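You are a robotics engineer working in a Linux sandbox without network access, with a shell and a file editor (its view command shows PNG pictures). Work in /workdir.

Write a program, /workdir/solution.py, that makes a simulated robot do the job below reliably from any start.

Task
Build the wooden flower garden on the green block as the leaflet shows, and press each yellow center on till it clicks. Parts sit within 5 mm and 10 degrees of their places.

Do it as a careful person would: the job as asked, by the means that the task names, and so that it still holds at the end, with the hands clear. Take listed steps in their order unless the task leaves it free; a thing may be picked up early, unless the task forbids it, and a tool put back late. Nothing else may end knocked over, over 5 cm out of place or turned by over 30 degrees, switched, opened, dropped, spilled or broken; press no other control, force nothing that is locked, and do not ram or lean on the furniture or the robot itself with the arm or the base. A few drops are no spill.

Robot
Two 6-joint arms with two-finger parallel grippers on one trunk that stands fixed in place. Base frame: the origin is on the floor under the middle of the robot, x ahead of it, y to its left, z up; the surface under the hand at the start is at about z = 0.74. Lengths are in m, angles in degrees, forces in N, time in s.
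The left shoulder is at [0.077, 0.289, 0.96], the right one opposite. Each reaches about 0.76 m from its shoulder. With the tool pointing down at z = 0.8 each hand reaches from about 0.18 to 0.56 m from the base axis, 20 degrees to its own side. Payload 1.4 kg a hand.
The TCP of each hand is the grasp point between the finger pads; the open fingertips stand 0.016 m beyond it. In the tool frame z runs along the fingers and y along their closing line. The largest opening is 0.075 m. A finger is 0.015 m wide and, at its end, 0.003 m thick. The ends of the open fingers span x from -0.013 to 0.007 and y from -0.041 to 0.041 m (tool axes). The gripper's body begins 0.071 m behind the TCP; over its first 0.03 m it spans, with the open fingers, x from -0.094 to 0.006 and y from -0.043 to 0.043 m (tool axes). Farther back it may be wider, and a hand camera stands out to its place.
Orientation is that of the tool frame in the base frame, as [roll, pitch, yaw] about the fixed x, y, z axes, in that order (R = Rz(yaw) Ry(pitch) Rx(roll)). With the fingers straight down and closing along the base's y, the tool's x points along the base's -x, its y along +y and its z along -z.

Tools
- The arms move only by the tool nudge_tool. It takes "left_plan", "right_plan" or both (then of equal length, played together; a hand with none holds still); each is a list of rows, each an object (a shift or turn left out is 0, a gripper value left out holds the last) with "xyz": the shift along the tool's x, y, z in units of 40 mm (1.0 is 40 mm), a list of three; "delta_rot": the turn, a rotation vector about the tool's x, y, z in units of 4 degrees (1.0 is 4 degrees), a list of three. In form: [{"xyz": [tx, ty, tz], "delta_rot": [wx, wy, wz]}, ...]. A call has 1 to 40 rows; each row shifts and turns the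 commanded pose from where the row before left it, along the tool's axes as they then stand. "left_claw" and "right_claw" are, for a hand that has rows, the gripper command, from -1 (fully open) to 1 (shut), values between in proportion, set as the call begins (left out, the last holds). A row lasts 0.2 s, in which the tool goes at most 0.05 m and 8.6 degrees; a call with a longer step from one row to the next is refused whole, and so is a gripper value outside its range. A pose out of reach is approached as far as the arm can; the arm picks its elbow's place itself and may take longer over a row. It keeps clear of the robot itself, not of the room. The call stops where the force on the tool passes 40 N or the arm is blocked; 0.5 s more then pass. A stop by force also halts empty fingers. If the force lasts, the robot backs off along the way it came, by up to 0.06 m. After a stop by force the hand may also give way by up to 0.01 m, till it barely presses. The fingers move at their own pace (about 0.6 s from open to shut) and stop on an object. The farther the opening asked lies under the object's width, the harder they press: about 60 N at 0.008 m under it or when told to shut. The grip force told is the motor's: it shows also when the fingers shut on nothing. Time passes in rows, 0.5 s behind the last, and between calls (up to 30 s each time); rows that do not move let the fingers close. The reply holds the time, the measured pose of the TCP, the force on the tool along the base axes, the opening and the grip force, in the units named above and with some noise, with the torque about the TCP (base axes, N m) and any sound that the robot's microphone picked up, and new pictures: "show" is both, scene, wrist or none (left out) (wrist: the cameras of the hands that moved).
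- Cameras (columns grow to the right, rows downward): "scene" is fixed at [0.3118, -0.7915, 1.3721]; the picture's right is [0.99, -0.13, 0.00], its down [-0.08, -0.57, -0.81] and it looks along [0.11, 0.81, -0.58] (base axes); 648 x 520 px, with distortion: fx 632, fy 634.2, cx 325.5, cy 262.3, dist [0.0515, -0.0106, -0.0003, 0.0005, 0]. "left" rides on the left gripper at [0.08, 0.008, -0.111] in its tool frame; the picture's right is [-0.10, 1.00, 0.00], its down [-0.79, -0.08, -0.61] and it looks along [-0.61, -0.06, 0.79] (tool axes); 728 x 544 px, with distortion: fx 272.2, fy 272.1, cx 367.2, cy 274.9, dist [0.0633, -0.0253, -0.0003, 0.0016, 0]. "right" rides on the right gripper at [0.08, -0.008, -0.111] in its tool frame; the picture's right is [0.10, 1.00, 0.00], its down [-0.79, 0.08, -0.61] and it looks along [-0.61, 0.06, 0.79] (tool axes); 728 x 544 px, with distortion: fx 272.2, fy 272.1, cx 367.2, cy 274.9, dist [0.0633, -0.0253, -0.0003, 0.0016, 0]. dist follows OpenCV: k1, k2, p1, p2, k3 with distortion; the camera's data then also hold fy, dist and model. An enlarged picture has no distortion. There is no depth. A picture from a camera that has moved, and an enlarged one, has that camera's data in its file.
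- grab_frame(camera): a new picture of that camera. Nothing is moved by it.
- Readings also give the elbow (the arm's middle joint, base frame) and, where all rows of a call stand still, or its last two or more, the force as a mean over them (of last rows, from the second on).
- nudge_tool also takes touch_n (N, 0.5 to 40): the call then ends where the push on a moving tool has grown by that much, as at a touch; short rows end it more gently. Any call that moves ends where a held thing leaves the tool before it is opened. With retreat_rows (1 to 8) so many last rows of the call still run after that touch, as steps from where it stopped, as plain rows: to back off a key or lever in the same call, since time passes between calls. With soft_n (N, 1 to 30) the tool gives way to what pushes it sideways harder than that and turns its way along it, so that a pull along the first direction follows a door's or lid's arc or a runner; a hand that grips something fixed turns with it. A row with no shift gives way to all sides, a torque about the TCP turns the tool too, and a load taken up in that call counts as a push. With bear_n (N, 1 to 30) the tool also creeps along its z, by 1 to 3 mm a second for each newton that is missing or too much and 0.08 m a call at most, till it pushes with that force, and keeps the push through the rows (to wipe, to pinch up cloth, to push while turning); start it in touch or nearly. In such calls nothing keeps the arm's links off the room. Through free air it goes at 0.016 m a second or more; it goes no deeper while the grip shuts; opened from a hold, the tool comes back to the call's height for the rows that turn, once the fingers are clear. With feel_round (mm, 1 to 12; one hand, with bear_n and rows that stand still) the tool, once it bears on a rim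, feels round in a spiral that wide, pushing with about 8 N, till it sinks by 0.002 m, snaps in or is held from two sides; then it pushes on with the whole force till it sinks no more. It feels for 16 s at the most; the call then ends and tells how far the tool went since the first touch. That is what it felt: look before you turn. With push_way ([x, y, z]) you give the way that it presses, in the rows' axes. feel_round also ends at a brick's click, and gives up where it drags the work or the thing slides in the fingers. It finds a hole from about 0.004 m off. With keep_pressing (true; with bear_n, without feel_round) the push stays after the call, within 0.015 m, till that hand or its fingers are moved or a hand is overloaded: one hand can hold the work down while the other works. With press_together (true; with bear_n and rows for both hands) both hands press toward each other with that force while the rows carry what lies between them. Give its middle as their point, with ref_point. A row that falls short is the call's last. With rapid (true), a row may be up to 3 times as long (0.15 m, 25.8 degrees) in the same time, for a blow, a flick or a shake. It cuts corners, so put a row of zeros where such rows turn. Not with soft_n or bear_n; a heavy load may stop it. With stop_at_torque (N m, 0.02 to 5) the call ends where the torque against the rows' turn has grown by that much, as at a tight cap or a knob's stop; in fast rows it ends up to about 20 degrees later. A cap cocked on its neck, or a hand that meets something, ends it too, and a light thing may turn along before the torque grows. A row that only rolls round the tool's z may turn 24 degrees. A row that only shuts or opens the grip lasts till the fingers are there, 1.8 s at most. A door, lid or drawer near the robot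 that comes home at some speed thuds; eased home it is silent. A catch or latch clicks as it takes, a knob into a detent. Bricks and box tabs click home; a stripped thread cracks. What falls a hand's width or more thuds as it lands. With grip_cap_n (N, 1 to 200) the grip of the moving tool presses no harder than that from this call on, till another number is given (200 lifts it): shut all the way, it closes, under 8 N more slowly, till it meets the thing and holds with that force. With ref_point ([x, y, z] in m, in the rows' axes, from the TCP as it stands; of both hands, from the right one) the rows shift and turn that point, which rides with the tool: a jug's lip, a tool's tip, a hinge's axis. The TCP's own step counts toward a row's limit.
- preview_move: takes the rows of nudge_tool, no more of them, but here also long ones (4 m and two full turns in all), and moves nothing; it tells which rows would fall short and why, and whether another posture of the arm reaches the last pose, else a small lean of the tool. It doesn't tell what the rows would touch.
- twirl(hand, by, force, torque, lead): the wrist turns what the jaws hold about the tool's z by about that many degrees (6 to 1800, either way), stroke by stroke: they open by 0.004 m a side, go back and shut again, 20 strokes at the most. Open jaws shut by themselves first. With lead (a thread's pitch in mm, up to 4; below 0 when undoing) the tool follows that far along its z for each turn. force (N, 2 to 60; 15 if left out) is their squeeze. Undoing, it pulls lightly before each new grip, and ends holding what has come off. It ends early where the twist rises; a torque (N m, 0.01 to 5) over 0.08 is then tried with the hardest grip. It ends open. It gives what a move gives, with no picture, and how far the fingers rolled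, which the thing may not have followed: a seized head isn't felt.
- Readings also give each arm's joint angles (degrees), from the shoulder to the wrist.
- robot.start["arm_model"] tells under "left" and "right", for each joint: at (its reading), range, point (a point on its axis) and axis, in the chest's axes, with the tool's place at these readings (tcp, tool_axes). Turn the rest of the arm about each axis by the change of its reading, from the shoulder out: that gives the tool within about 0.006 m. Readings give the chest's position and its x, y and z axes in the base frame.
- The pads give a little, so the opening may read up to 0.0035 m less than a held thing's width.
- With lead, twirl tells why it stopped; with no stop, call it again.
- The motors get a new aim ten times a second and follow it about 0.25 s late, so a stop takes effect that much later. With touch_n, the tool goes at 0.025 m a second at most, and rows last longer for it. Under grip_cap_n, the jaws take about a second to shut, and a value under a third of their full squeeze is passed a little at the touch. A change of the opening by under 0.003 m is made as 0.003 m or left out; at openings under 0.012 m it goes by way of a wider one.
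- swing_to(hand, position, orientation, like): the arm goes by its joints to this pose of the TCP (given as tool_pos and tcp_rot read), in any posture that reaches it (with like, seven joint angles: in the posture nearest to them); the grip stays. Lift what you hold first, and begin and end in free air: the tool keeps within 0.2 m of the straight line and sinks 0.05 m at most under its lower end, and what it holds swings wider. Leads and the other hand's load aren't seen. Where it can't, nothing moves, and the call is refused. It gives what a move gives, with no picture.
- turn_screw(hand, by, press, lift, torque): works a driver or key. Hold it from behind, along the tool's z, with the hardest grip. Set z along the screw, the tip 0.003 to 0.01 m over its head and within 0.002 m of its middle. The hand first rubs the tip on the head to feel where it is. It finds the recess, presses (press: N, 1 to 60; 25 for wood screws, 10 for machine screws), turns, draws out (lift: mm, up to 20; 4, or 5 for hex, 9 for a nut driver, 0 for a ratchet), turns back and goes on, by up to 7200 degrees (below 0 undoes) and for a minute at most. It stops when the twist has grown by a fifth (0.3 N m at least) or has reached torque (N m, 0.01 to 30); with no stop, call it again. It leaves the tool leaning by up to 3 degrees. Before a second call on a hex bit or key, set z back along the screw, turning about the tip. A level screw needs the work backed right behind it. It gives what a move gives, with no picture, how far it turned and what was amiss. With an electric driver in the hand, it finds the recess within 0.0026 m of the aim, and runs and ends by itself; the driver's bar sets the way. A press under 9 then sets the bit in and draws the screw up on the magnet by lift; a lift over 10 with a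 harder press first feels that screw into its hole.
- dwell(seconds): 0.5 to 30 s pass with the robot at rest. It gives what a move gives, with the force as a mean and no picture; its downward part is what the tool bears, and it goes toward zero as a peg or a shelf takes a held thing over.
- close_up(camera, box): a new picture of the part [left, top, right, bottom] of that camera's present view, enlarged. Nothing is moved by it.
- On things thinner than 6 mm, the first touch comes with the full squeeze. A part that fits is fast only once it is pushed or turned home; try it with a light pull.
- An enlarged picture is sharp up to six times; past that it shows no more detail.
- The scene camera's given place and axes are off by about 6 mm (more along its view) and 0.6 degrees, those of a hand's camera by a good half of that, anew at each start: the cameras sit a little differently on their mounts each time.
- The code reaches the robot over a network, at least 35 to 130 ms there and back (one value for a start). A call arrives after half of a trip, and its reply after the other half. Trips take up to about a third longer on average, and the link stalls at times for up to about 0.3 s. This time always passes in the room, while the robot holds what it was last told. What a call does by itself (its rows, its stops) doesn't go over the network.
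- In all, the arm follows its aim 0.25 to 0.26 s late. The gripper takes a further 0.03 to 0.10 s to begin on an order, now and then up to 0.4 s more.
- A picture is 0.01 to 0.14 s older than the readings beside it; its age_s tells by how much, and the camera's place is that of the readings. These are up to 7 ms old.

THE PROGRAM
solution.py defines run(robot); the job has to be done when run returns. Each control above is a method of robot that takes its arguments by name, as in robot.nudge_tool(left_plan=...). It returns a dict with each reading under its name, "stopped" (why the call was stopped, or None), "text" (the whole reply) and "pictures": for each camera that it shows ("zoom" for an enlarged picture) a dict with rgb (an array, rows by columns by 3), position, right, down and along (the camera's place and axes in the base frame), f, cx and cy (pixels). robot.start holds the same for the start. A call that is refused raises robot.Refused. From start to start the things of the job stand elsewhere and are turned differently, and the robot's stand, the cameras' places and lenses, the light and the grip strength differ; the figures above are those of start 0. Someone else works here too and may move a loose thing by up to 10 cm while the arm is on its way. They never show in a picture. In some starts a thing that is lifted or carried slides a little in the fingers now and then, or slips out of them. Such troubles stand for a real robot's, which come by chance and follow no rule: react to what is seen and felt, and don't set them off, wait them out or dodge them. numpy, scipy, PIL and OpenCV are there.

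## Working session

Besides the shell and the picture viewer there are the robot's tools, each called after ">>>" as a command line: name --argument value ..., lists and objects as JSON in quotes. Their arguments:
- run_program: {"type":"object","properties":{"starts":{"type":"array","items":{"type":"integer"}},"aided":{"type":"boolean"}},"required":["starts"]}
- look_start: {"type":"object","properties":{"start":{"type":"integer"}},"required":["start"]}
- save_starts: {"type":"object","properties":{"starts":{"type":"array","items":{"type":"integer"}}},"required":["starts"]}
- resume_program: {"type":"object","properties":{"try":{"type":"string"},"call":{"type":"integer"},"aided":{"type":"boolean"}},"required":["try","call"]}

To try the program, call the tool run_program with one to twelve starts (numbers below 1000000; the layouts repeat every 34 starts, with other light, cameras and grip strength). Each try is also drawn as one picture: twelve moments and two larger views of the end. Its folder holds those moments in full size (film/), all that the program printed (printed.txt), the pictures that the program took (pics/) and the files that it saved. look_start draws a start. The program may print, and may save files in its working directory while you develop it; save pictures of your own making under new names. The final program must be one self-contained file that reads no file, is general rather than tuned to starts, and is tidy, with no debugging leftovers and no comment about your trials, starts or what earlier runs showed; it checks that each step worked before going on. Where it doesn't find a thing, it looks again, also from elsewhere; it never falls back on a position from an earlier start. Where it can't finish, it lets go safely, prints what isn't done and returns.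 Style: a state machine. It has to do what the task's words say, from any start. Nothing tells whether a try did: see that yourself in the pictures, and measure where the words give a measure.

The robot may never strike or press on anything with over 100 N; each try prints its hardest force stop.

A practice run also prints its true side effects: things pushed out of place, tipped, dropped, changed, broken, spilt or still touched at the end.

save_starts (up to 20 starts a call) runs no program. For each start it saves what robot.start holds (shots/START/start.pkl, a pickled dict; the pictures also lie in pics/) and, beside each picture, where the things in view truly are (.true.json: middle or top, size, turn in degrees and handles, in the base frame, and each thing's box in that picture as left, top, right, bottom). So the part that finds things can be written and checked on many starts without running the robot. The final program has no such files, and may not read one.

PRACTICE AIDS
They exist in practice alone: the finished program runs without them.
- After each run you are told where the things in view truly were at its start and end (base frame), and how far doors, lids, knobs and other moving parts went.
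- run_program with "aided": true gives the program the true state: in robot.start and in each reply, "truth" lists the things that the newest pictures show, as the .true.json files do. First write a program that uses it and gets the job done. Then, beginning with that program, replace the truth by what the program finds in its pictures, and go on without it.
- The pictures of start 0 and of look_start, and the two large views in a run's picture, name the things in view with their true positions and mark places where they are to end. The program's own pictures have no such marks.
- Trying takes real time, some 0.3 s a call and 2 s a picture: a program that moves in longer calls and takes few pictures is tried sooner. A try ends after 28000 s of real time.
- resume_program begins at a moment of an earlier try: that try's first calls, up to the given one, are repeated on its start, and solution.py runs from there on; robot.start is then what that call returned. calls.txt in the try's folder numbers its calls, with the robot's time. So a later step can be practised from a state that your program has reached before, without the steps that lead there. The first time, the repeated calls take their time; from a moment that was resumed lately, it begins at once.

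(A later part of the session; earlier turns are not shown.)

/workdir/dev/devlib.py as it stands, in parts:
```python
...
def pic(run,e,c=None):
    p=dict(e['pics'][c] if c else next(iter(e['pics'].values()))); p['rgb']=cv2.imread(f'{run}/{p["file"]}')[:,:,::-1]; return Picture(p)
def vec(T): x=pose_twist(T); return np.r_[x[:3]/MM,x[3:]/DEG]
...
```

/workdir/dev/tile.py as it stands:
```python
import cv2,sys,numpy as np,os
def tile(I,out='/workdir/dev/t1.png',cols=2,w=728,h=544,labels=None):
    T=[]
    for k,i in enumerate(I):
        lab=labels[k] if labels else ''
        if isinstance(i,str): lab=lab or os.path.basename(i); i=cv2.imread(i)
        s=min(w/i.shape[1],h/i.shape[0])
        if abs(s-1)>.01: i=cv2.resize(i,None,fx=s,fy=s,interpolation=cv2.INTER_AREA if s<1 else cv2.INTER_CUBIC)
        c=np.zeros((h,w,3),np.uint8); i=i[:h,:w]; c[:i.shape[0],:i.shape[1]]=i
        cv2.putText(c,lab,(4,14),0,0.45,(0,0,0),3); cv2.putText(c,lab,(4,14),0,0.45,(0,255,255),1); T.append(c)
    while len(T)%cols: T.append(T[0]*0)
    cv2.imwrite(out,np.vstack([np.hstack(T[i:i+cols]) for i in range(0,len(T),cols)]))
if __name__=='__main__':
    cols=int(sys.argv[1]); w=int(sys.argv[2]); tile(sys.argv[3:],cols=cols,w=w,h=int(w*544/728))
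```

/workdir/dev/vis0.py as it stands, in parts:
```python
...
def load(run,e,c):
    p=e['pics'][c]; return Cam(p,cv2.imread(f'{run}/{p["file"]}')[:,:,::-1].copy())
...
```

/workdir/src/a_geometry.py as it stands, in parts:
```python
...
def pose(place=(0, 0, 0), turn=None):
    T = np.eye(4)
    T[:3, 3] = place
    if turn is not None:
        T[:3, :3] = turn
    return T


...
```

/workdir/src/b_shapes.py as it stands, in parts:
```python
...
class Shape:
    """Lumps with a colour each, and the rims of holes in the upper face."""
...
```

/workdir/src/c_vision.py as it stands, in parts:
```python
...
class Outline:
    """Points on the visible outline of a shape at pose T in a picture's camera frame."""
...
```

```bash
cd /workdir; cat src/c_vision.py; cat dev/devlib.py; cat dev/lay.py
```

```text
# --------------------------------------------------------------------------
# Pictures, and fitting outlines to them
# --------------------------------------------------------------------------

# Hue (degrees) from, to; saturation from, to.
COLOURS = {
    'purple': (-112, -52, 0.27, 1.1),
    'pink': (-50, -6, 0.20, 0.66),
    'red': (-13, 11, 0.52, 1.1),
    'wood': (19, 41, 0.33, 0.68),
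    'yellow': (35, 62, 0.56, 1.1),
    'shiny yellow': (34, 64, 0.42, 1.1),
    'lawn': (57, 94, 0.30, 1.1),
    'green': (92, 155, 0.22, 1.1),
}


def ramp(x, at, width):
    return np.clip(0.5 + (x - at) / width, 0, 1)


def likeness(rgb, colour):
    """From 0 to 1, how well each pixel (floats of 0 to 255) has the named colour."""
    hue, sat, value = cv2.split(cv2.cvtColor(np.float32(rgb) / 255, cv2.COLOR_RGB2HSV))
    if colour == 'white':
        return (1 - ramp(sat, 0.33, 0.1)) * ramp(value, 0.22, 0.08)
    if colour == 'dark':
        return 1 - ramp(value, value.min(axis=1, keepdims=True) * 0.5 + value.max(axis=1, keepdims=True) * 0.5, 0.05)
    first, last, pale, vivid = COLOURS[colour]
    off = np.abs(wrap(hue - (first + last) / 2, 360))
    return ((1 - ramp(off, (last - first) / 2, 6)) * ramp(sat, pale, 0.1) * (1 - ramp(sat, vivid, 0.1))
            * ramp(value * sat, 0.03, 0.02))


class Picture:
    def __init__(self, data):
        self.rgb = np.float32(data['rgb'])
        self.height, self.width = self.rgb.shape[:2]
        self.f = data['f']
        self.K = np.array([[self.f, 0, data['cx']], [0, data.get('fy', self.f), data['cy']], [0, 0, 1.0]])
        self.dist = np.array(data.get('dist', np.zeros(5)), float)
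        u, _, v = np.linalg.svd(np.array([data['right'], data['down'], data['along']], float).T)
        self.told = pose(data['position'], u @ v)
        self.masks = {}

    def project(self, points):
        """Pixels of points that are given in the camera's frame."""
        depth = np.maximum(points[..., 2], 1e-3)
        x, y = points[..., 0] / depth, points[..., 1] / depth
        r = np.minimum(x * x + y * y, 3.2)
        k1, k2, p1, p2, k3 = self.dist
        gain = 1 + r * (k1 + r * (k2 + r * k3))
        return np.stack([self.K[0, 0] * (x * gain + 2 * p1 * x * y + p2 * (r + 2 * x * x)) + self.K[0, 2],
                         self.K[1, 1] * (y * gain + p1 * (r + 2 * y * y) + 2 * p2 * x * y) + self.K[1, 2]], -1)

    def rays(self, pixels):
        flat = cv2.undistortPointsIter(np.asarray(pixels, float).reshape(-1, 1, 2), self.K, self.dist,
                                       None, None, (3, 25, 1e-6))[:, 0]
        return unit(np.c_[flat, np.ones(len(flat))])

    def shows(self, pixels, border=3):
        return ((pixels > border).all(-1) & (pixels[..., 0] < self.width - 1 - border)
                & (pixels[..., 1] < self.height - 1 - border))

    def mask(self, colour):
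        if colour not in self.masks:
            self.masks[colour] = likeness(cv2.GaussianBlur(self.rgb, (0, 0), 0.7), colour) > 0.5
        return self.masks[colour]

    def edges(self, pixels, normals, reach, colour):
        """Offsets along the normals at which the colour ends; nan where it doesn't."""
        step, depth = 0.5, int(min(7 + self.f / 150, 18))
        end = np.ceil(reach.max() + depth * step + 1)
        ticks = np.arange(-end, end + 0.1, step)
        grid = np.float32(pixels[:, None] + normals[:, None] * ticks[None, :, None])
        along = np.float32(normals[:, None, ::-1] * [1, -1])
        cuts = sum(cv2.remap(self.rgb, grid + along * k, None, cv2.INTER_LINEAR, borderMode=cv2.BORDER_REPLICATE)
                   for k in (-1, 0, 1)) / 3
        like = likeness(cuts, colour)
        inside = np.max([np.roll(like, k, 1) for k in range(3, depth + 1)], 0)
        outside = np.mean([np.roll(like, -k, 1) for k in range(4, 8)], 0)
        change = inside - outside * (0.5 if colour == 'white' else 1)
        slope = norm(gaussian_filter1d(cuts, 1.6, axis=1, order=1), axis=2)
        peak = (slope >= np.roll(slope, 1, 1)) & (slope > np.roll(slope, -1, 1))
        valid = peak & (change > 0.3) & (slope > 1.0) & (np.abs(ticks) <= reach[:, None]) & self.shows(grid, 2)
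        score = valid * change * slope * np.exp(-(ticks / reach[:, None]) ** 2)
        rows, best = np.arange(len(pixels)), np.clip(score.argmax(1), 1, len(ticks) - 2)
        before, at, after = (slope[rows, best + k] for k in (-1, 0, 1))
        offset = ticks[best] + step * 0.5 * (before - after) / (before - 2 * at + after - 1e-6)
        strongest = (slope * (np.abs(ticks - ticks[best, None]) < depth * step * 0.7)).max(1)
        return np.where((score[rows, best] > 0) & (at > 0.6 * strongest), offset, np.nan)


def cone(points):
    """Outline of a convex lump from the origin: corner numbers and outward plane normals."""
    rays = unit(points)
    axis = unit(rays.mean(0))
    across = unit(np.cross(axis, [0.3, 0.9, 0.1]))
    flat = np.c_[rays @ across, rays @ np.cross(axis, across)] / np.maximum(rays @ axis, 0.02)[:, None]
    order = cv2.convexHull(np.float32(flat * 1000), returnPoints=False).ravel()
    normals = unit(np.cross(rays[order], rays[np.roll(order, -1)]))
    return order, normals * -np.sign((normals @ axis).sum())


def cones(shape, T):
    points = apply(T, shape.points)
    return [cone(points[lump])[1] for lump in shape.lumps]


def covered(points, screens, margin):
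    """Which points (camera frame) lie in line with a screen's cone, or within an angle of it."""
    rays, hidden = unit(points), np.zeros(len(points), bool)
    for normals in screens:
        hidden |= (rays @ normals.T).max(1) < margin
    return hidden


class Outline:
    """Points on the visible outline of a shape at pose T in a picture's camera frame."""

    def __init__(self, picture, shape, T, screens=(), above=-np.inf):
        corners = apply(T, shape.points)
        rays = unit(corners)
        hulls = [cone(corners[lump]) for lump in shape.lumps]
        loops = [(lump[order], normals, colour, [h[1] for j, h in enumerate(hulls) if j != i])
                 for i, (lump, (order, normals), colour) in enumerate(zip(shape.lumps, hulls, shape.colours))]
        if T[:3, 2] @ unit(corners.mean(0)) < -0.2:
            for rim in shape.rims:
                order, normals = cone(corners[rim])
                loops.append((rim[order], normals, 'dark', []))
        found = []
        for first, normals, colour, others in loops:
            second = np.roll(first, -1)
            run = np.r_[0, np.cumsum(norm(rays[first] - rays[second], axis=1))]
            count = int(np.clip(run[-1] * picture.f / 4, 14, 500))
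            at = (np.arange(count) + 0.5) * run[-1] / count
            edge = np.searchsorted(run, at) - 1
            share = (at - run[edge]) / (run[edge + 1] - run[edge])
            a, b = first[edge], second[edge]
            points = corners[a] + (corners[b] - corners[a]) * share[:, None]
            pixels = picture.project(points)
            keep = (picture.shows(pixels) & (points[:, 2] > 0.015) & ~covered(points, others, 1.0 / picture.f)
                    & ~covered(points, screens, 0.005 + 2.0 / picture.f)
                    & (shape.points[a, 2] + (shape.points[b, 2] - shape.points[a, 2]) * share > above))
            tangent = unit(picture.project(points + 1e-4 * unit(corners[b] - corners[a])) - pixels)
            outward = tangent[:, ::-1] * [1, -1]
            outward *= np.sign(((picture.project(points + 1e-4 * normals[edge]) - pixels) * outward).sum(1))[:, None]
            found.append((a[keep], b[keep], share[keep], pixels[keep], outward[keep], np.full(keep.sum(), colour, object)))
        self.a, self.b, self.share, self.pixels, self.normals, self.colours = (np.concatenate(v) for v in zip(*found))
        self.picture = picture
        self.points = self.on(shape)

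    def on(self, shape):
        return shape.points[self.a] + (shape.points[self.b] - shape.points[self.a]) * self.share[:, None]

    def moved(self, T):
        """How far each point lies out along its normal when the shape is at T."""
        return ((self.picture.project(apply(T, self.points)) - self.pixels) * self.normals).sum(1)

    def slopes(self, T):
        base = self.moved(T)
        return np.stack([(self.moved(T @ twist_pose(step)) - base) / 1e-5 for step in np.eye(6) * 1e-5], 1)

    def measure(self, reach):
        offsets = np.full(len(self.points), np.nan)
        for colour in set(self.colours):
            own = self.colours == colour
            offsets[own] = self.picture.edges(self.pixels[own], self.normals[own], reach[own], colour)
        return offsets


class Fit:
    """The pose T of a shape in the camera's frame that best explains pictures from one place.

    It starts from a guess and its covariance.  Afterwards `support` is the share
    of the expected outline that was found where it should be.
    """

    def __init__(self, pictures, shape, guess, cov, screens=(), above=-np.inf, start=None):
        self.T = guess if start is None else start
        self.cov, self.support, self.count = cov, 0.0, 0
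        trust = inv(cov)
        for loose in (2.2, 1.3, 0.7, 0.35, 0.15, 0.05, 0.0, 0.0):
            sets = []
            for picture in pictures:
                outline = Outline(picture, shape, self.T, screens, above)
                if len(outline.points) < 6:
                    continue
                slopes = outline.slopes(self.T)
                doubt = np.sqrt(np.einsum('ij,jk,ik->i', slopes, cov, slopes))
                grain = 0.2 + picture.f / 4000
                reach = np.minimum(doubt, 30) * loose + 1.5 + 4 * grain
                sets.append((outline, slopes, outline.measure(reach), grain, reach))
            if not sets:
                return
            self.improve(sets, guess, trust, loose)

    def improve(self, sets, guess, trust, loose):
        """Robust least squares for the pose and, per picture, a swelling of the outline."""
        size = 6 + len(sets)
        rows, offsets, grains, widths, weights = [], [], [], [], []
        for k, (outline, slopes, offset, grain, reach) in enumerate(sets):
            rim = outline.colours == 'dark'
            rows.append(np.c_[slopes, np.outer(np.where(rim, 0, 0.5 * grain), np.eye(len(sets))[k])])
            offsets.append(offset)
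            grains.append(np.where(rim, 2.0, 1.0) * grain)
            widths.append(np.maximum(grains[-1] * 1.5, (reach - 1.5 - 4 * grain) * 0.25))
            weights.append(np.full(len(offset), 1 / (2 + len(offset) / 60)))
        rows, offsets, grains, widths, weights = (np.concatenate(v) for v in (rows, offsets, grains, widths, weights))
        seen = np.isfinite(offsets)
        offsets = np.where(seen, offsets, 0)
        prior = np.eye(size)
        prior[:6, :6] = trust
        pull = prior @ np.r_[pose_twist(inv(self.T) @ guess), np.zeros(len(sets))]
        step = np.zeros(size)
        for slack in (4, 2, 1.3, 1, 1):
            miss = offsets - rows @ step
            weight = seen * weights / np.maximum(grains, widths / 2) ** 2 / (1 + (miss / (widths * slack)) ** 2) ** 1.5
            knowledge = rows.T @ (rows * weight[:, None]) + prior
            step = np.linalg.solve(knowledge, rows.T @ (weight * offsets) + pull)
        good = seen & (np.abs(offsets - rows @ step) < 3 * grains)
        self.T = self.T @ twist_pose(step)
        self.cov = inv(knowledge)[:6, :6]
        self.count, self.support = int(good.sum()), float(good.mean())
        self.sets, self.swell = sets, step[6:]

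import sys,pickle,json,glob,os; sys.path.insert(0,'/workdir/dev')
_src=''.join(open(f).read() for f in sorted(glob.glob('/workdir/src/*.py')))
exec(compile(_src,'SRC','exec'),globals())
from tile import tile
np.set_printoptions(precision=2,suppress=True,linewidth=170,sign=' ',floatmode='fixed')
def pic(run,e,c=None):
    p=dict(e['pics'][c] if c else next(iter(e['pics'].values()))); p['rgb']=cv2.imread(f'{run}/{p["file"]}')[:,:,::-1]; return Picture(p)
def vec(T): x=pose_twist(T); return np.r_[x[:3]/MM,x[3:]/DEG]
def sig(c): s=np.sqrt(np.diag(c)); return np.r_[s[:3]/MM,s[3:]/DEG]
def draw(P,items,sets=None,scale=1,crop=None):
    im=np.uint8(P.rgb[:,:,::-1]).copy()
    if scale!=1: im=cv2.resize(im,None,fx=scale,fy=scale,interpolation=cv2.INTER_CUBIC)
    S=lambda p:tuple(np.int32(np.round(((np.asarray(p)+.5)*scale-.5)*16)).tolist())
    for sh,T in items:
        o=Outline(P,sh,T)
        for p in o.pixels: cv2.circle(im,S(p),6,(255,255,0),-1,16,4)
    for s in sets or []:
        o,_,off,g,_=s
        if o.picture is not P: continue
        for p,n,d in zip(o.pixels,o.normals,off):
            if np.isfinite(d): cv2.line(im,S(p),S(p+n*d*5),(0,0,255) if abs(d)>3*g else (255,0,0),1,16,4)
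            else: cv2.circle(im,S(p),14,(255,0,255),-1,16,4)
    if crop is not None: l,t,r,b=[max(0,int(v*scale)) for v in crop]; im=im[t:b,l:r]
    return im
import pickle, json, numpy as np, cv2
def things(s):
    T={}
    for c in ['scene','left','right']:
        for t in json.load(open(f'/workdir/shots/{s}/pics/000_{c}.true.json'))['things']:
            T[(t['name'],tuple(t['centre']))]=t
    return list(T.values())
if __name__=='__main__':
    names=set()
    tiles=[]
    for s in range(34):
        T=things(s)
        im=np.full((330,300,3),255,np.uint8)
        def P(x,y): return (int(150-(y+0.1)*300*1.0),int(290-x*300))
        for b in (0.3,-0.3):
            cv2.circle(im,P(0.06,b),4,(0,0,0),-1); cv2.circle(im,P(0.06,b),int(0.49*300),(200,200,200),1)
        for t in T:
            names.add((t['name'],tuple(t['size'])))
            col={'law':(60,200,120),'lea':(0,100,0),'pin':(200,150,255),'pur':(200,0,130),'red':(0,0,255),'flo':(0,200,255),'woo':(100,100,100),'pic':(150,150,150),'ste':(60,130,200)}.get(t['name'][:3],(0,80,0))
            a=np.radians(t['yaw']); u=np.array([np.cos(a),np.sin(a)]); v=np.array([-u[1],u[0]])
            c=np.array(t['centre'][:2]); w,h=t['size'][:2]
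            pts=np.array([P(*(c+i*u*w/2+j*v*h/2)) for i,j in[(1,1),(1,-1),(-1,-1),(-1,1)]])
            if t['name'] in('lawn block','stem block') or 'holder' in t['name']: cv2.polylines(im,[pts],True,col,1)
            else: cv2.fillPoly(im,[pts],col)
            if t['name']=='lawn block': cv2.circle(im,P(*(c+0.078*u+0.028*v)),2,(0,0,0),-1);cv2.line(im,P(*(c-0.09*u-0.03*v)),P(*(c+0.03*u-0.03*v)),(0,0,0))
        cv2.putText(im,str(s),(5,20),0,0.7,(0,0,0),2)
        tiles.append(im[50:])
        far=[(t['name'],round(float(np.hypot(t['centre'][0]-0.06,t['centre'][1]+0.3)),2),round(float(np.hypot(t['centre'][0]-0.06,t['centre'][1]-0.3)),2)) for t in T]
        print(s,[f for f in far if min(f[1:])>0.5], 'near',[f[:2] for f in far if f[1]<0.24], 'Lonly',sum(f[1]>0.5 and f[2]<f[1] for f in far))
    print(sorted(names))
    tiles+= [tiles[0]*0]*2
    cv2.imwrite('dev/t1.png',np.vstack([np.hstack(tiles[i*6:i*6+6]) for i in range(6)]))
```

```bash
cd /workdir; cat dev/t.py; cat dev/shapefit.py; cat dev/exp_base.py; cat dev/tile.py
```

```text
from shapefit import *
run='runs/006_start2'; L=pickle.load(open(run+'/log.pkl','rb')); cams=pickle.load(open('dev/cams6.pkl','rb'))
r4='runs/004_start2'
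def old(n):
    p=json.load(open(f'{r4}/pics/{n:03d}_zoom.json')); p['rgb']=cv2.imread(f'{r4}/pics/{n:03d}_zoom.png')[:,:,::-1]; return Picture(p)
Z=lambda i:pic(run,L[i])
def V(pics,c,X,yaw=0,z=.3,above=-9,t=.3): return (pics,inv(cams[c])@pose(X,rot_z(yaw*DEG)),spread(np.array([2,2,z]),np.array([t,t,2])),(),above)
ims=[]
def show(sh,F,ks):
    for k in ks:
        f=F[k]; P=f.sets[0][0].picture; px=f.sets[0][0].pixels; l,t=px.min(0)-25; r,b=px.max(0)+25
        ims.append(draw(P,[],f.sets,2,(l,t,r,b)))
def stem(H):
    def mk(p):
        rt,ct,zt,rs,cs,zc,hc,rc=p
        return Shape('green',[turned([(rt,H-zt),(rt,H-ct),(rt-ct,H)]),turned([(rs,0),(rs,H-zt-cs),(rs-cs,H-zt)]),turned([(rc,H-zc),(rc,H-zc-hc)])])
    return mk
for H,pics,X in((103,[Z(4)],[.349,-.348,.746]),(133,[Z(3),Z(2)],[.3,-.337,.746]),(168,[Z(1),Z(0)],[.398,-.359,.746])):
    p,sh,F=shapefit(stem(H),[2.5,1,18,4,.8,60,5,7],[.5,.5,3,.5,.5,5,2,.3],[V(pics,'s',X,above=.024)]); print(vec(cams['s']@F[0].T))
    show(sh,F,[0])
def blossom(c):
    return lambda p:Shape(c,[turned([(p[1],0),(p[1],p[2])],(p[0]*np.cos(a),p[0]*np.sin(a))) for a in np.arange(6)*np.pi/3]+[turned([(p[4],0),(p[4],p[2])])],[turned([(p[3],p[2])])])
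p,sh,F=shapefit(blossom('red'),[18,9.5,9,2.8,18.5],[1,1,.3,.5,.1],[V([Z(12)],9,[.477,-.125,.74],140),V([old(8)],'s',[.477,-.125,.74],140),V([Z(27)],25,[.477,-.125,.74],140,z=3,t=2)]); show(sh,F,[0,2])
def leaf(p):
    half=[(p[0],0),(p[1],p[2]),(p[3],p[4]),(p[5],p[6]),(p[7],p[8]),(p[9],p[10])]; c=half+[(x,-y) for x,y in half[1:]]; b=p[13]
    def pr(c): return np.vstack([prism(c,b,p[14]-b),prism([(x-b*np.sign(x)*(abs(x)>20),y-b*np.sign(y)) for x,y in c],0,p[14])])
    return Shape('green',[pr(c),pr([(-x,y) for x,y in c]),pr([(i*x,j*y) for i in(1,-1) for j in(1,-1) for x,y in((p[9],p[10]),(0,p[11]))])],[turned([(p[12],p[14])])])
p,sh,F=shapefit(leaf,[30,27,4.5,23,8,17,10,11,9,6,7.5,8,4.6,.5,9],[.5,.5,1,.5,1,1,.5,.5,1,1,1,1,.5,.3,.2],[V([Z(19)],17,[.469,.035,.74],-5),V([old(8)],'s',[.469,.035,.74],-5),V([old(9)],'s',[.572,-.25,.74],-111,z=1)]); show(sh,F,[0,2])
def center(p):
    return Shape('shiny yellow',[turned([(p[0]-.3,0),(p[0],.3),(p[0],p[1])]+[(p[2+k]*np.cos(a),8+p[2+k]*np.sin(a)) for k,a in enumerate(np.arange(1,7)*np.pi/12)])])
p,sh,F=shapefit(center,[9.5,8]+[9.2]*6,[.5,1]+[.5]*6,[V([Z(20)],17,[.393,.047,.74]),V([old(8)],'s',[.496,-.029,.74]),V([Z(15)],9,[.393,.047,.74])]); show(sh,F,[0,1])
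def toad(p):
    return Shape(['white','red'],[turned([(p[0]-1,0),(p[0],1),(p[0],p[1])]),turned([(p[3+k]*np.cos(a),36+p[3+k]*np.sin(a)) for k,a in enumerate(np.arange(0,7)*np.pi/12)]+[(p[2],p[1])])])
p,sh,F=shapefit(toad,[5,34,15]+[16]*7,[.5,3,2]+[1]*7,[V([Z(13)],9,[.475,-.267,.74],z=1),V([Z(5)],'s',[.475,-.267,.74]),V([Z(26)],25,[.475,-.267,.74],z=3,t=2)]); show(sh,F,[0,1])
def fence(p):
    w,t=p[0],p[1]
    return Shape('white',[[(x+i,j,z) for j in(-t,t) for i,z in((-w,p[3]),(w,p[3]),(w,p[2]),(0,p[6]),(-w,p[2]))] for x in np.arange(-3,4)*p[7]]+[box((-60,60),(-t,t),(0,p[3])),box((-60,60),(-p[8],p[8]),(p[4],p[5]))])
p,sh,F=shapefit(fence,[6,3,52,25,39,46,60,18,3],[.5,.3,2,2,2,2,.5,.2,1],[V([Z(3),Z(4),Z(6)],'s',[.334,-.3,.746],167,above=.02)]); show(sh,F,[0])
tile(ims,cols=4,w=480,h=520)
from devlib import *
def lawn_shape(p=(.075,.028,4.3,76,-31,5.3,-35,-35,60.6,3.4)):
    return Shape('lawn',[box((-115,115),(-55,55),(-26,0))],[turned([(p[2],0)],(x*p[0]*1e3,p[1]*1e3),16) for x in(-1,0,1)]+[turned([(p[5],0)],p[3:5],16),box((p[6]-p[8],p[6]+p[8]),(p[7]-p[9],p[7]+p[9]),(0,))])
def shapefit(make,p0,psig,views,its=4):
    """views: list of (pictures,T0,cov,screens,above)"""
    p=np.array(p0,float); psig=np.array(psig,float); Ts=[None]*len(views)
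    for it in range(its):
        sh=make(p); F=[Fit(v[0],sh,v[1],v[2],*v[3:],start=T) for v,T in zip(views,Ts)]
        S=[]
        for f,v in zip(F,views):
            s=[]
            for P in v[0]:
                o=Outline(P,sh,f.T,*v[3:])
                if len(o.points)>5: s.append((o,o.measure(np.full(len(o.points),max(3,(12,8,5,4)[min(it,3)]*P.f/1600)))))
            S.append(s)
        Ls=[np.linalg.cholesky(inv(v[2])).T for v in views]
        def res(x):
            sh=make(x[:len(p)]); out=[(x[:len(p)]-p0)/psig]
            for k,(f,s,v) in enumerate(zip(F,S,views)):
                T=f.T@twist_pose(x[len(p)+6*k:][:6]*1e-3); out.append(3*Ls[k]@pose_twist(inv(v[1])@T))
                for o,off in s:
                    r=(((o.picture.project(apply(T,o.on(sh)))-o.pixels)*o.normals).sum(1)-off)[np.isfinite(off)]/(.2+o.picture.f/4000)
                    c=(6,3,1.5,1.5)[min(it,3)]; out.append(np.sign(r)*c*np.sqrt(np.log1p((r/c)**2)))
            return np.concatenate(out)
        s=least_squares(res,np.r_[p,np.zeros(6*len(views))],max_nfev=15); p=s.x[:len(p)]
        Ts=[f.T@twist_pose(s.x[len(p)+6*k:][:6]*1e-3) for k,f in enumerate(F)]
    sh=make(p); F=[Fit(v[0],sh,v[1],v[2],*v[3:],start=T) for v,T in zip(views,Ts)]
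    print('params',p,'\n   +- ',np.sqrt(np.diag(inv(s.jac.T@s.jac)))[:len(p)]*3,'support',np.array([f.support for f in F]))
    return p,sh,F
def lawn2(p):
    b=p[0]; c=[(1,1),(-1,1),(-1,-1),(1,-1)]
    body=np.vstack([prism([(i*(115-b),j*(55-b)) for i,j in c],-26,0),prism([(i*115,j*55) for i,j in c],-26+b,-b)])
    return Shape('lawn',[body],[turned([(p[1],-p[5])],(x*75,28),16) for x in(-1,0,1)]+[turned([(p[2],-p[5])],(76,-31),16),box((-35-p[3],-35+p[3]),(-35-p[4],-35+p[4]),(-p[5],))])
import pickle, time, os, cv2
SIDES={'right':1,'left':-1}
class Exp:
    def __init__(s,robot):
        s.robot=robot; s.log=[]; s.r=robot.start
        s.cmd={h:read_pose(robot.start,h) for h in SIDES}
    def rows(s,h,T,n=None,v=0.04,w=7.0):
        C=s.cmd[h]; d=T[:3,3]-C[:3,3]; rv=Rot.from_matrix(C[:3,:3].T@T[:3,:3]).as_rotvec()
        if n is None: n=max(1,int(np.ceil(max(np.linalg.norm(d)/v,np.degrees(np.linalg.norm(rv))/w))))
        out=[]; R=C[:3,:3]
        for i in range(n):
            out.append({'xyz':(R.T@d/n/0.04).tolist(),'delta_rot':(np.degrees(rv)/n/4).tolist()})
            R=R@Rot.from_rotvec(rv/n).as_matrix()
        return out
    def go(s,h,T,tag='',n=None,v=0.04,still=0,claw=None,**k):
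        rows=s.rows(h,T,n,v)+[{}]*still
        if claw is not None: k[h+'_claw']=claw
        r=s.robot.nudge_tool(**{h+'_plan':rows},**k); s.cmd[h]=T.copy()
        return s.rec(r,tag,h,k)
    def rec(s,r,tag,h,k=None):
        if 'time' in r: s.r=r
        e={a:b for a,b in r.items() if a!='pictures'}
        e['pics']={c:dict(p) for c,p in r.get('pictures',{}).items()}
        for c,p in e['pics'].items():
            p['file']=f'i{len(s.log):03d}_{c}.png'; cv2.imwrite(p['file'],p.pop('rgb')[:,:,::-1])
        e.update(tag=tag,hand=h,cmd=s.cmd[h].copy(),kw=k,wall=time.time()); s.log.append(e)
        pickle.dump(s.log,open('log.pkl','wb'))
        return r
    def zoom(s,h,box,tag='',cam=None):
        return s.rec(s.robot.close_up(camera=cam or h,box=[int(b) for b in box]),tag,h)
    def frame(s,h,tag='',cam=None):
        return s.rec(s.robot.grab_frame(camera=cam or h),tag,h)
import cv2,sys,numpy as np,os
def tile(I,out='/workdir/dev/t1.png',cols=2,w=728,h=544,labels=None):
    T=[]
    for k,i in enumerate(I):
        lab=labels[k] if labels else ''
        if isinstance(i,str): lab=lab or os.path.basename(i); i=cv2.imread(i)
        s=min(w/i.shape[1],h/i.shape[0])
        if abs(s-1)>.01: i=cv2.resize(i,None,fx=s,fy=s,interpolation=cv2.INTER_AREA if s<1 else cv2.INTER_CUBIC)
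        c=np.zeros((h,w,3),np.uint8); i=i[:h,:w]; c[:i.shape[0],:i.shape[1]]=i
        cv2.putText(c,lab,(4,14),0,0.45,(0,0,0),3); cv2.putText(c,lab,(4,14),0,0.45,(0,255,255),1); T.append(c)
    while len(T)%cols: T.append(T[0]*0)
    cv2.imwrite(out,np.vstack([np.hstack(T[i:i+cols]) for i in range(0,len(T),cols)]))
if __name__=='__main__':
    cols=int(sys.argv[1]); w=int(sys.argv[2]); tile(sys.argv[3:],cols=cols,w=w,h=int(w*544/728))
```

View /workdir/start0/pics/000_scene.png

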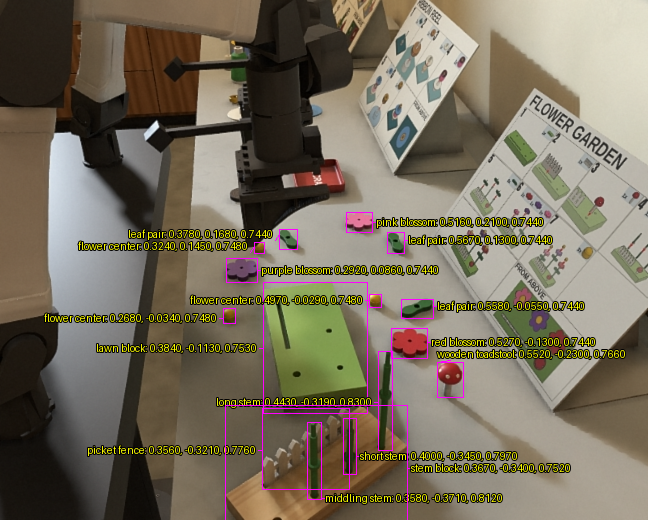

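```bash
cd /workdir; rm -f dev/t1.png; python3 dev/tile.py 2 728 shots/2/pics/000_right.png shots/2/pics/000_left.png shots/0/pics/000_right.png shots/0/pics/000_left.png; cat dev/e2.py; ls runs/006_start2 runs/005_start2 | head -80; python3 -c "
import json;print(json.dumps(json.load(open('shots/2/pics/000_scene.true.json')))[:2500])"
```

```text
import sys; sys.path.insert(0,'/workdir/dev')
from vis0 import Cam
def run(robot):
    E=Exp(robot); h='right'
    TR={}
    for t in robot.start['truth']: TR.setdefault(t['name'],[]).append(np.array(t['centre']))
    def zm(cam,c,X,half,tag):
        u,v=cam.proj(X); asp=cam.h/cam.w
        u=np.clip(u,half,cam.w-half); v=np.clip(v,half*asp,cam.h-half*asp)
        E.zoom(h,[u-half,v-half*asp,u+half,v+half*asp],tag,cam=c)
    sc=Cam(robot.start['pictures']['scene'])
    for n,zs in(('long stem',(0.79,0.885)),('middling stem',(.785,.85)),('short stem',(.81,)),('wooden toadstool',(.766,)),('picket fence',(.78,))):
        for z in zs: zm(sc,'scene',[*TR[n][0][:2],z],54 if 'fence' not in n else 75,n)
    zm(sc,'scene',[.66,-.14,.79],54,'leaflet')
    E.go('left',tool([0.28,0.40,1.0],20),'park')
    r=E.go(h,tool([.39,-.12,.84],0,0),'a',show='both'); c=Cam(r['pictures'][h]); sc=Cam(r['pictures']['scene'])
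    zm(sc,'scene',[.42,-.12,.885],100,'grip'); zm(sc,'scene',[.39,-.12,.845],54,'grip')
    zm(c,h,TR['red blossom'][0],61,'blossom'); zm(c,h,[.475,-.267,.766],61,'toad'); zm(c,h,[.469,.035,.744],61,'leaf'); zm(c,h,[.393,.047,.748],61,'center')
    zm(c,h,[.39,-.12,.83],100,'fingers')
    r=E.go(h,tool([.40,0.0,.82],60,0),'b',show='both'); c=Cam(r['pictures'][h]); sc=Cam(r['pictures']['scene'])
    zm(sc,'scene',[.40,0,.88],100,'grip');
    zm(c,h,[.469,.035,.744],70,'leaf'); zm(c,h,[.393,.047,.748],61,'center'); zm(c,h,[.333,.095,.744],80,'blossom'); zm(c,h,[.3797,-.0391,.766],61,'hole')
    r=E.go(h,tool([.37,-.12,.87],90,0),'c',show='both'); sc=Cam(r['pictures']['scene'])
    zm(sc,'scene',[.37,-.12,.93],110,'grip')
    r=E.go(h,tool([.46,-.20,.86],-20,10),'d',show='wrist'); c=Cam(r['pictures'][h])
    zm(c,h,[.475,-.267,.766],61,'toad'); zm(c,h,TR['red blossom'][0],80,'blossom')
    r=E.go(h,tool([.50,-.10,.95],-10,20),'e',show='wrist'); c=Cam(r['pictures'][h])
    zm(c,h,[.66,-.14,.79],70,'leaflet')
runs/005_start2:
calls.txt
film
film.png
i002_right.png
i077_right.png
i078_right.png
i079_right.png
i080_right.png
i081_right.png
i082_right.png
i083_right.png
i084_right.png
i085_right.png
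i086_right.png
i087_right.png
i088_right.png
i089_right.png
i090_zoom.png
i091_right.png
i091_scene.png
i092_zoom.png
log.pkl
pics
printed.txt
solution.py

runs/006_start2:
calls.txt
film
film.png
i000_zoom.png
i001_zoom.png
i002_zoom.png
i003_zoom.png
i004_zoom.png
i005_zoom.png
i006_zoom.png
i007_zoom.png
i009_right.png
i009_scene.png
i010_zoom.png
i011_zoom.png
i012_zoom.png
i013_zoom.png
i014_zoom.png
i015_zoom.png
i016_zoom.png
i017_right.png
i017_scene.png
i018_zoom.png
i019_zoom.png
i020_zoom.png
i021_zoom.png
i022_zoom.png
i023_right.png
i023_scene.png
i024_zoom.png
i025_right.png
i026_zoom.png
i027_zoom.png
i028_right.png
i029_zoom.png
log.pkl
pics
printed.txt
solution.py
{"time_s": 0.0, "things": [{"name": "lawn block", "centre": [0.339, -0.107, 0.753], "size": [0.23, 0.11, 0.026], "yaw": 78.0, "tilt": 0, "foot_top_z": [0.74, 0.766], "box": [232, 272, 336, 420]}, {"name": "short stem", "centre": [0.349, -0.348, 0.797], "size": [0.014, 0.014, 0.103], "yaw": 167.0, "tilt": 0, "foot_top_z": [0.746, 0.849], "box": [351, 424, 366, 488]}, {"name": "leaf pair", "centre": [0.272, 0.177, 0.744], "size": [0.06, 0.02, 0.009], "yaw": -33.0, "tilt": 0, "foot_top_z": [0.74, 0.749], "box": [168, 230, 205, 244]}, {"name": "pink blossom", "centre": [0.333, 0.095, 0.744], "size": [0.055, 0.05, 0.009], "yaw": 175.0, "tilt": 0, "foot_top_z": [0.74, 0.749], "box": [218, 245, 255, 270]}, {"name": "long stem", "centre": [0.398, -0.359, 0.83], "size": [0.014, 0.014, 0.168], "yaw": 167.0, "tilt": 0, "foot_top_z": [0.746, 0.914], "box": [404, 367, 423, 483]}, {"name": "leaf pair", "centre": [0.469, 0.035, 0.744], "size": [0.06, 0.02, 0.009], "yaw": -5.0, "tilt": 0, "foot_top_z": [0.74, 0.749], "box": [317, 253, 355, 269]}, {"name": "purple blossom", "centre": [0.508, 0.139, 0.744], "size":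 [0.055, 0.05, 0.009], "yaw": -9.0, "tilt": 0, "foot_top_z": [0.74, 0.749], "box": [320, 209, 353, 232]}, {"name": "middling stem", "centre": [0.3, -0.337, 0.812], "size": [0.014, 0.014, 0.133], "yaw": 167.0, "tilt": 0, "foot_top_z": [0.746, 0.879], "box": [298, 407, 313, 494]}, {"name": "leaf pair", "centre": [0.572, -0.25, 0.744], "size": [0.06, 0.02, 0.009], "yaw": -111.0, "tilt": 0, "foot_top_z": [0.74, 0.749], "box": [488, 354, 512, 394]}, {"name": "red blossom", "centre": [0.477, -0.125, 0.744], "size": [0.055, 0.05, 0.009], "yaw": 140.0, "tilt": 0, "foot_top_z": [0.74, 0.749], "box": [364, 311, 406, 344]}, {"name": "picket fence", "centre": [0.334, -0.3, 0.776], "size": [0.12, 0.006, 0.06], "yaw": 167.0, "tilt": 0, "foot_top_z": [0.746, 0.806], "box": [267, 415, 387, 460]}, {"name": "wooden toadstool", "centre": [0.475, -0.267, 0.766], "size": [0.032, 0.032, 0.052], "yaw": -6.0, "tilt": 0, "foot_top_z": [0.74, 0.792], "box": [421, 370, 451, 410]}, {"name": "flower center", "centre": [0.393, 0.047, 0.748], "size": [0.019, 0.019, 0.017], "yaw": 43.0, "tilt": 0, "foot_top_z": [0.74, 0.757], "box": [278, 258, 291, 273]}, {"name": "flower center", "centre": [0.272, 0.261, 0.748], "size": [0.019, 0.019, 0.017], "yaw": -152.0, "tilt": 0, "foot_top_z": [0.74, 0.757], "box": [171, 202, 183, 215]}, {"name": "flower center", "centre": [0.496, -0.029, 0.748], "size": [
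```

View /workdir/dev/t1.png

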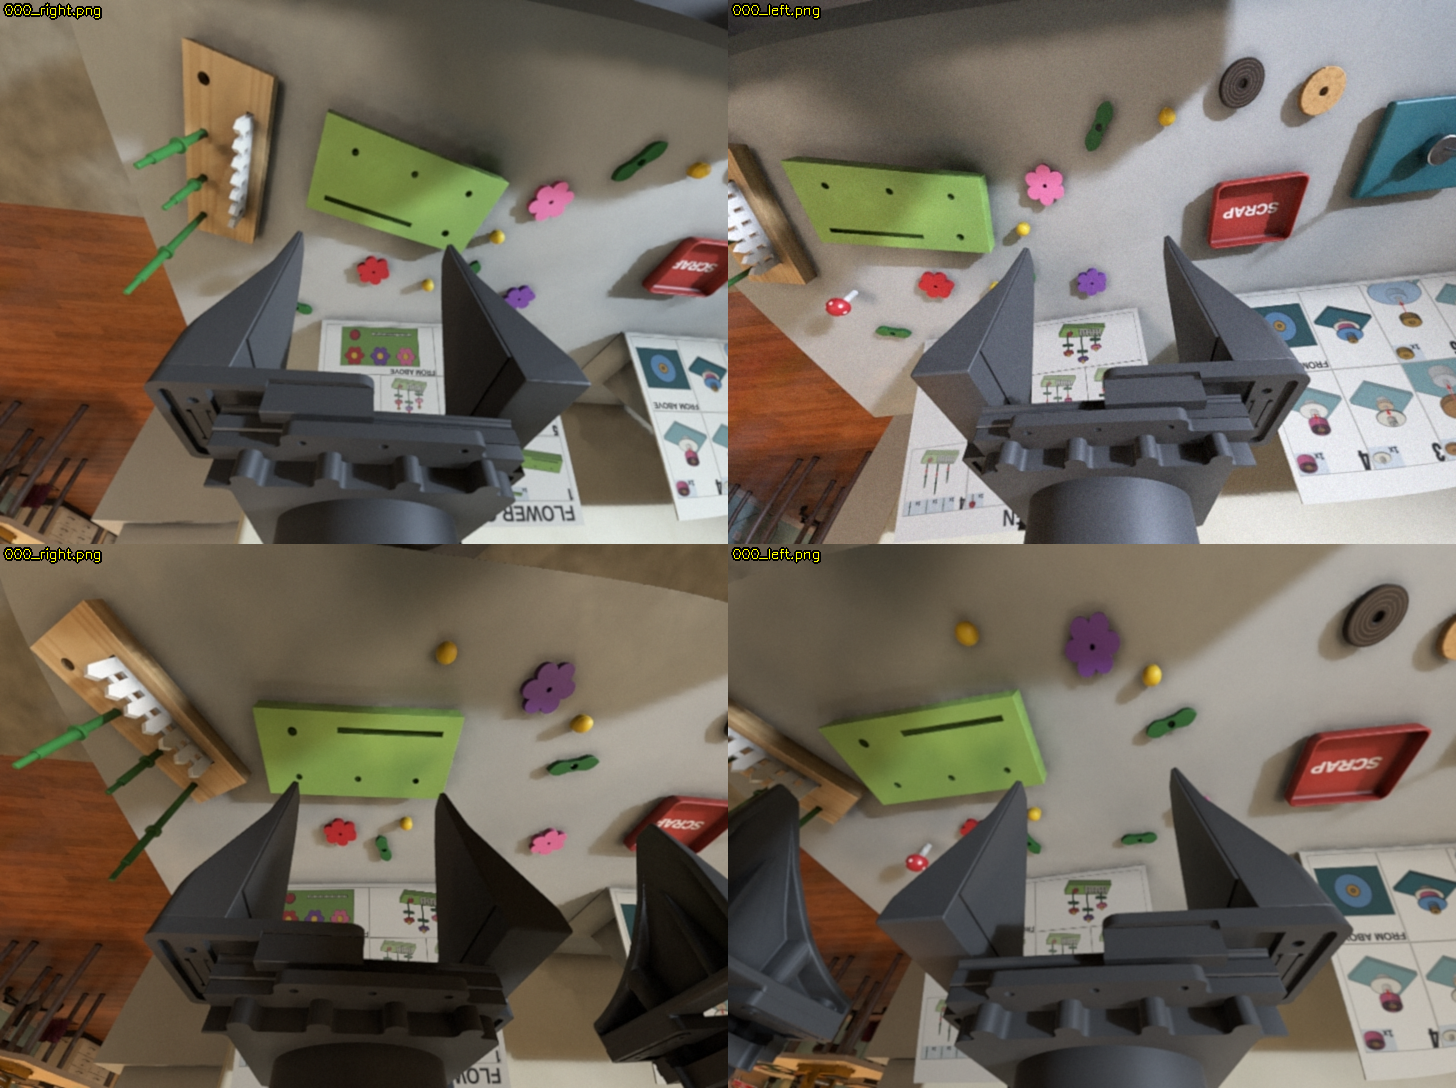

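```bash
cd /workdir; rm -f dev/t1.png; python3 - <<'E'
import sys; sys.path.insert(0,'dev')
from tile import tile
import cv2,numpy as np
I=[cv2.imread(f) for f in ['runs/006_start2/i010_zoom.png','runs/006_start2/i011_zoom.png','runs/006_start2/i018_zoom.png','runs/006_start2/i024_zoom.png','runs/006_start2/i016_zoom.png','runs/005_start2/i092_zoom.png']]
I=[np.uint8(255*(i/255.)**0.55) for i in I]
tile(I,cols=3,w=648,h=520)
E
```

```text
(no output)
```

View /workdir/dev/t1.png

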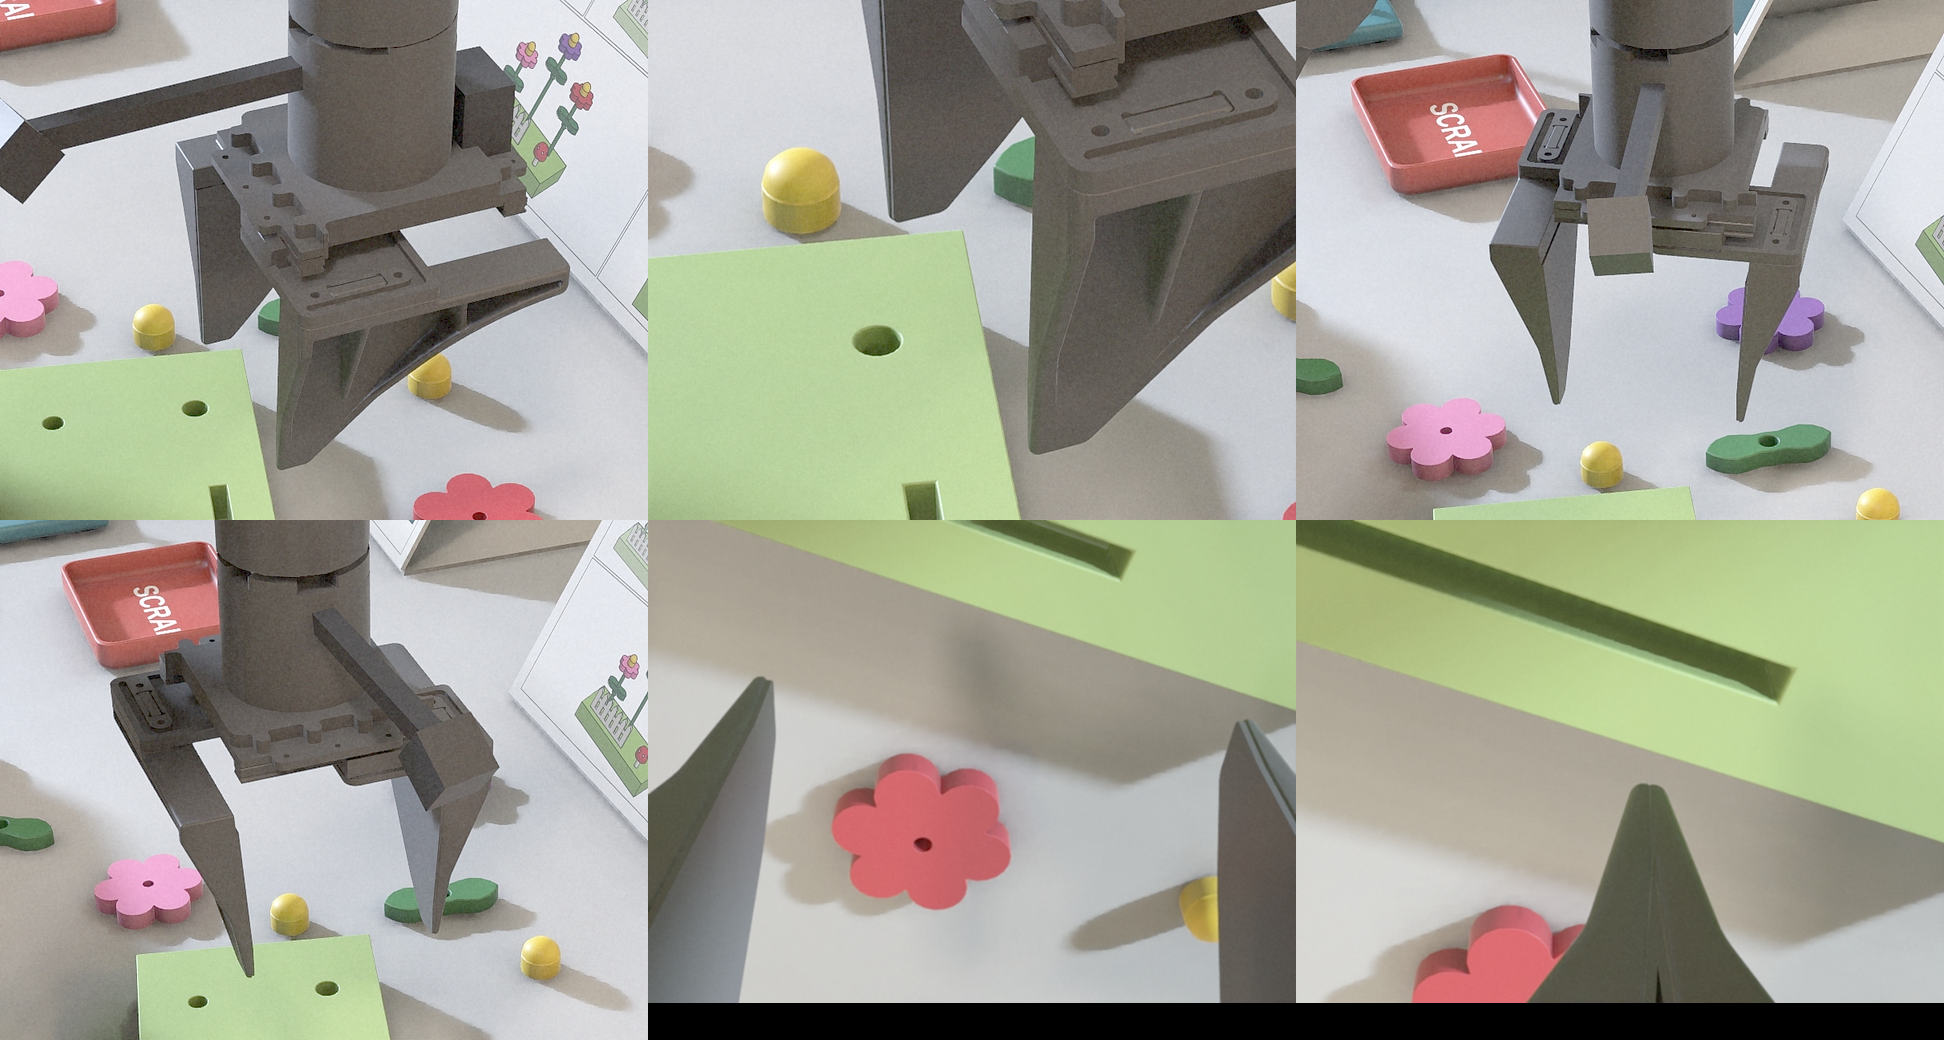

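```bash
cd /workdir; rm -f dev/t1.png; cat > dev/t.py <<'E'
from shapefit import *
run='runs/006_start2'; L=pickle.load(open(run+'/log.pkl','rb')); cams=pickle.load(open('dev/cams6.pkl','rb'))
r5='runs/005_start2'; L5=pickle.load(open(r5+'/log.pkl','rb'))
print(cams.keys())
def rp(e,h='right'): return pose(e[h+'_tool_pos'],Rotation.from_euler('xyz',e[h+'_tcp_rot'],degrees=True).as_matrix())
M=inv(rp(L[9]))@pic(run,L[9],'right').told; print(vec(M),M)
secs=[(16,-7.5,6.3,2.5),(14.5,-9,7,3),(-8,-27,7,6.5),(-55,-75,7,24),(-71,-94,7,24)]
def hand(op,secs=secs):
    def lump(ss,s): return [(x,s*(op/2+t),z) for z,a,b,th in ss for x in (a,b) for t in (0,th)]
    return Shape('dark',[lump(ss,s) for s in(1,-1) for ss in (secs[:3],secs[2:])])
def wire(P,sh,T):
    im=np.uint8(255*(P.rgb[:,:,::-1]/255)**.55).copy()
    o=Outline(P,sh,T)
    for p in o.pixels: cv2.circle(im,tuple(np.int32(p*16).tolist()),12,(255,255,0),-1,16,4)
    return im
ims=[]
for i,c in((10,9),(11,9),(18,17)):
    ims.append(wire(pic(run,L[i]),hand(75),inv(cams['s'])@cams[c]@inv(M)))
ims.append(wire(pic(run,L[9],'right'),hand(75),inv(M)))
ims.append(wire(pic(run,L[16]),hand(75),inv(M)))
ims.append(wire(pic(r5,L5[92]),hand(0),inv(M)))
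tile(ims,cols=3,w=648,h=520)
E
python3 dev/t.py
```

```text
dict_keys([9, 17, 23, 25, 's'])
[  79.96   -7.91 -110.62  -30.44  -27.70   81.10] [[ 0.10 -0.79 -0.61  0.08]
 [ 1.00  0.08  0.06 -0.01]
 [ 0.00 -0.61  0.79 -0.11]
 [ 0.00  0.00  0.00  1.00]]
```

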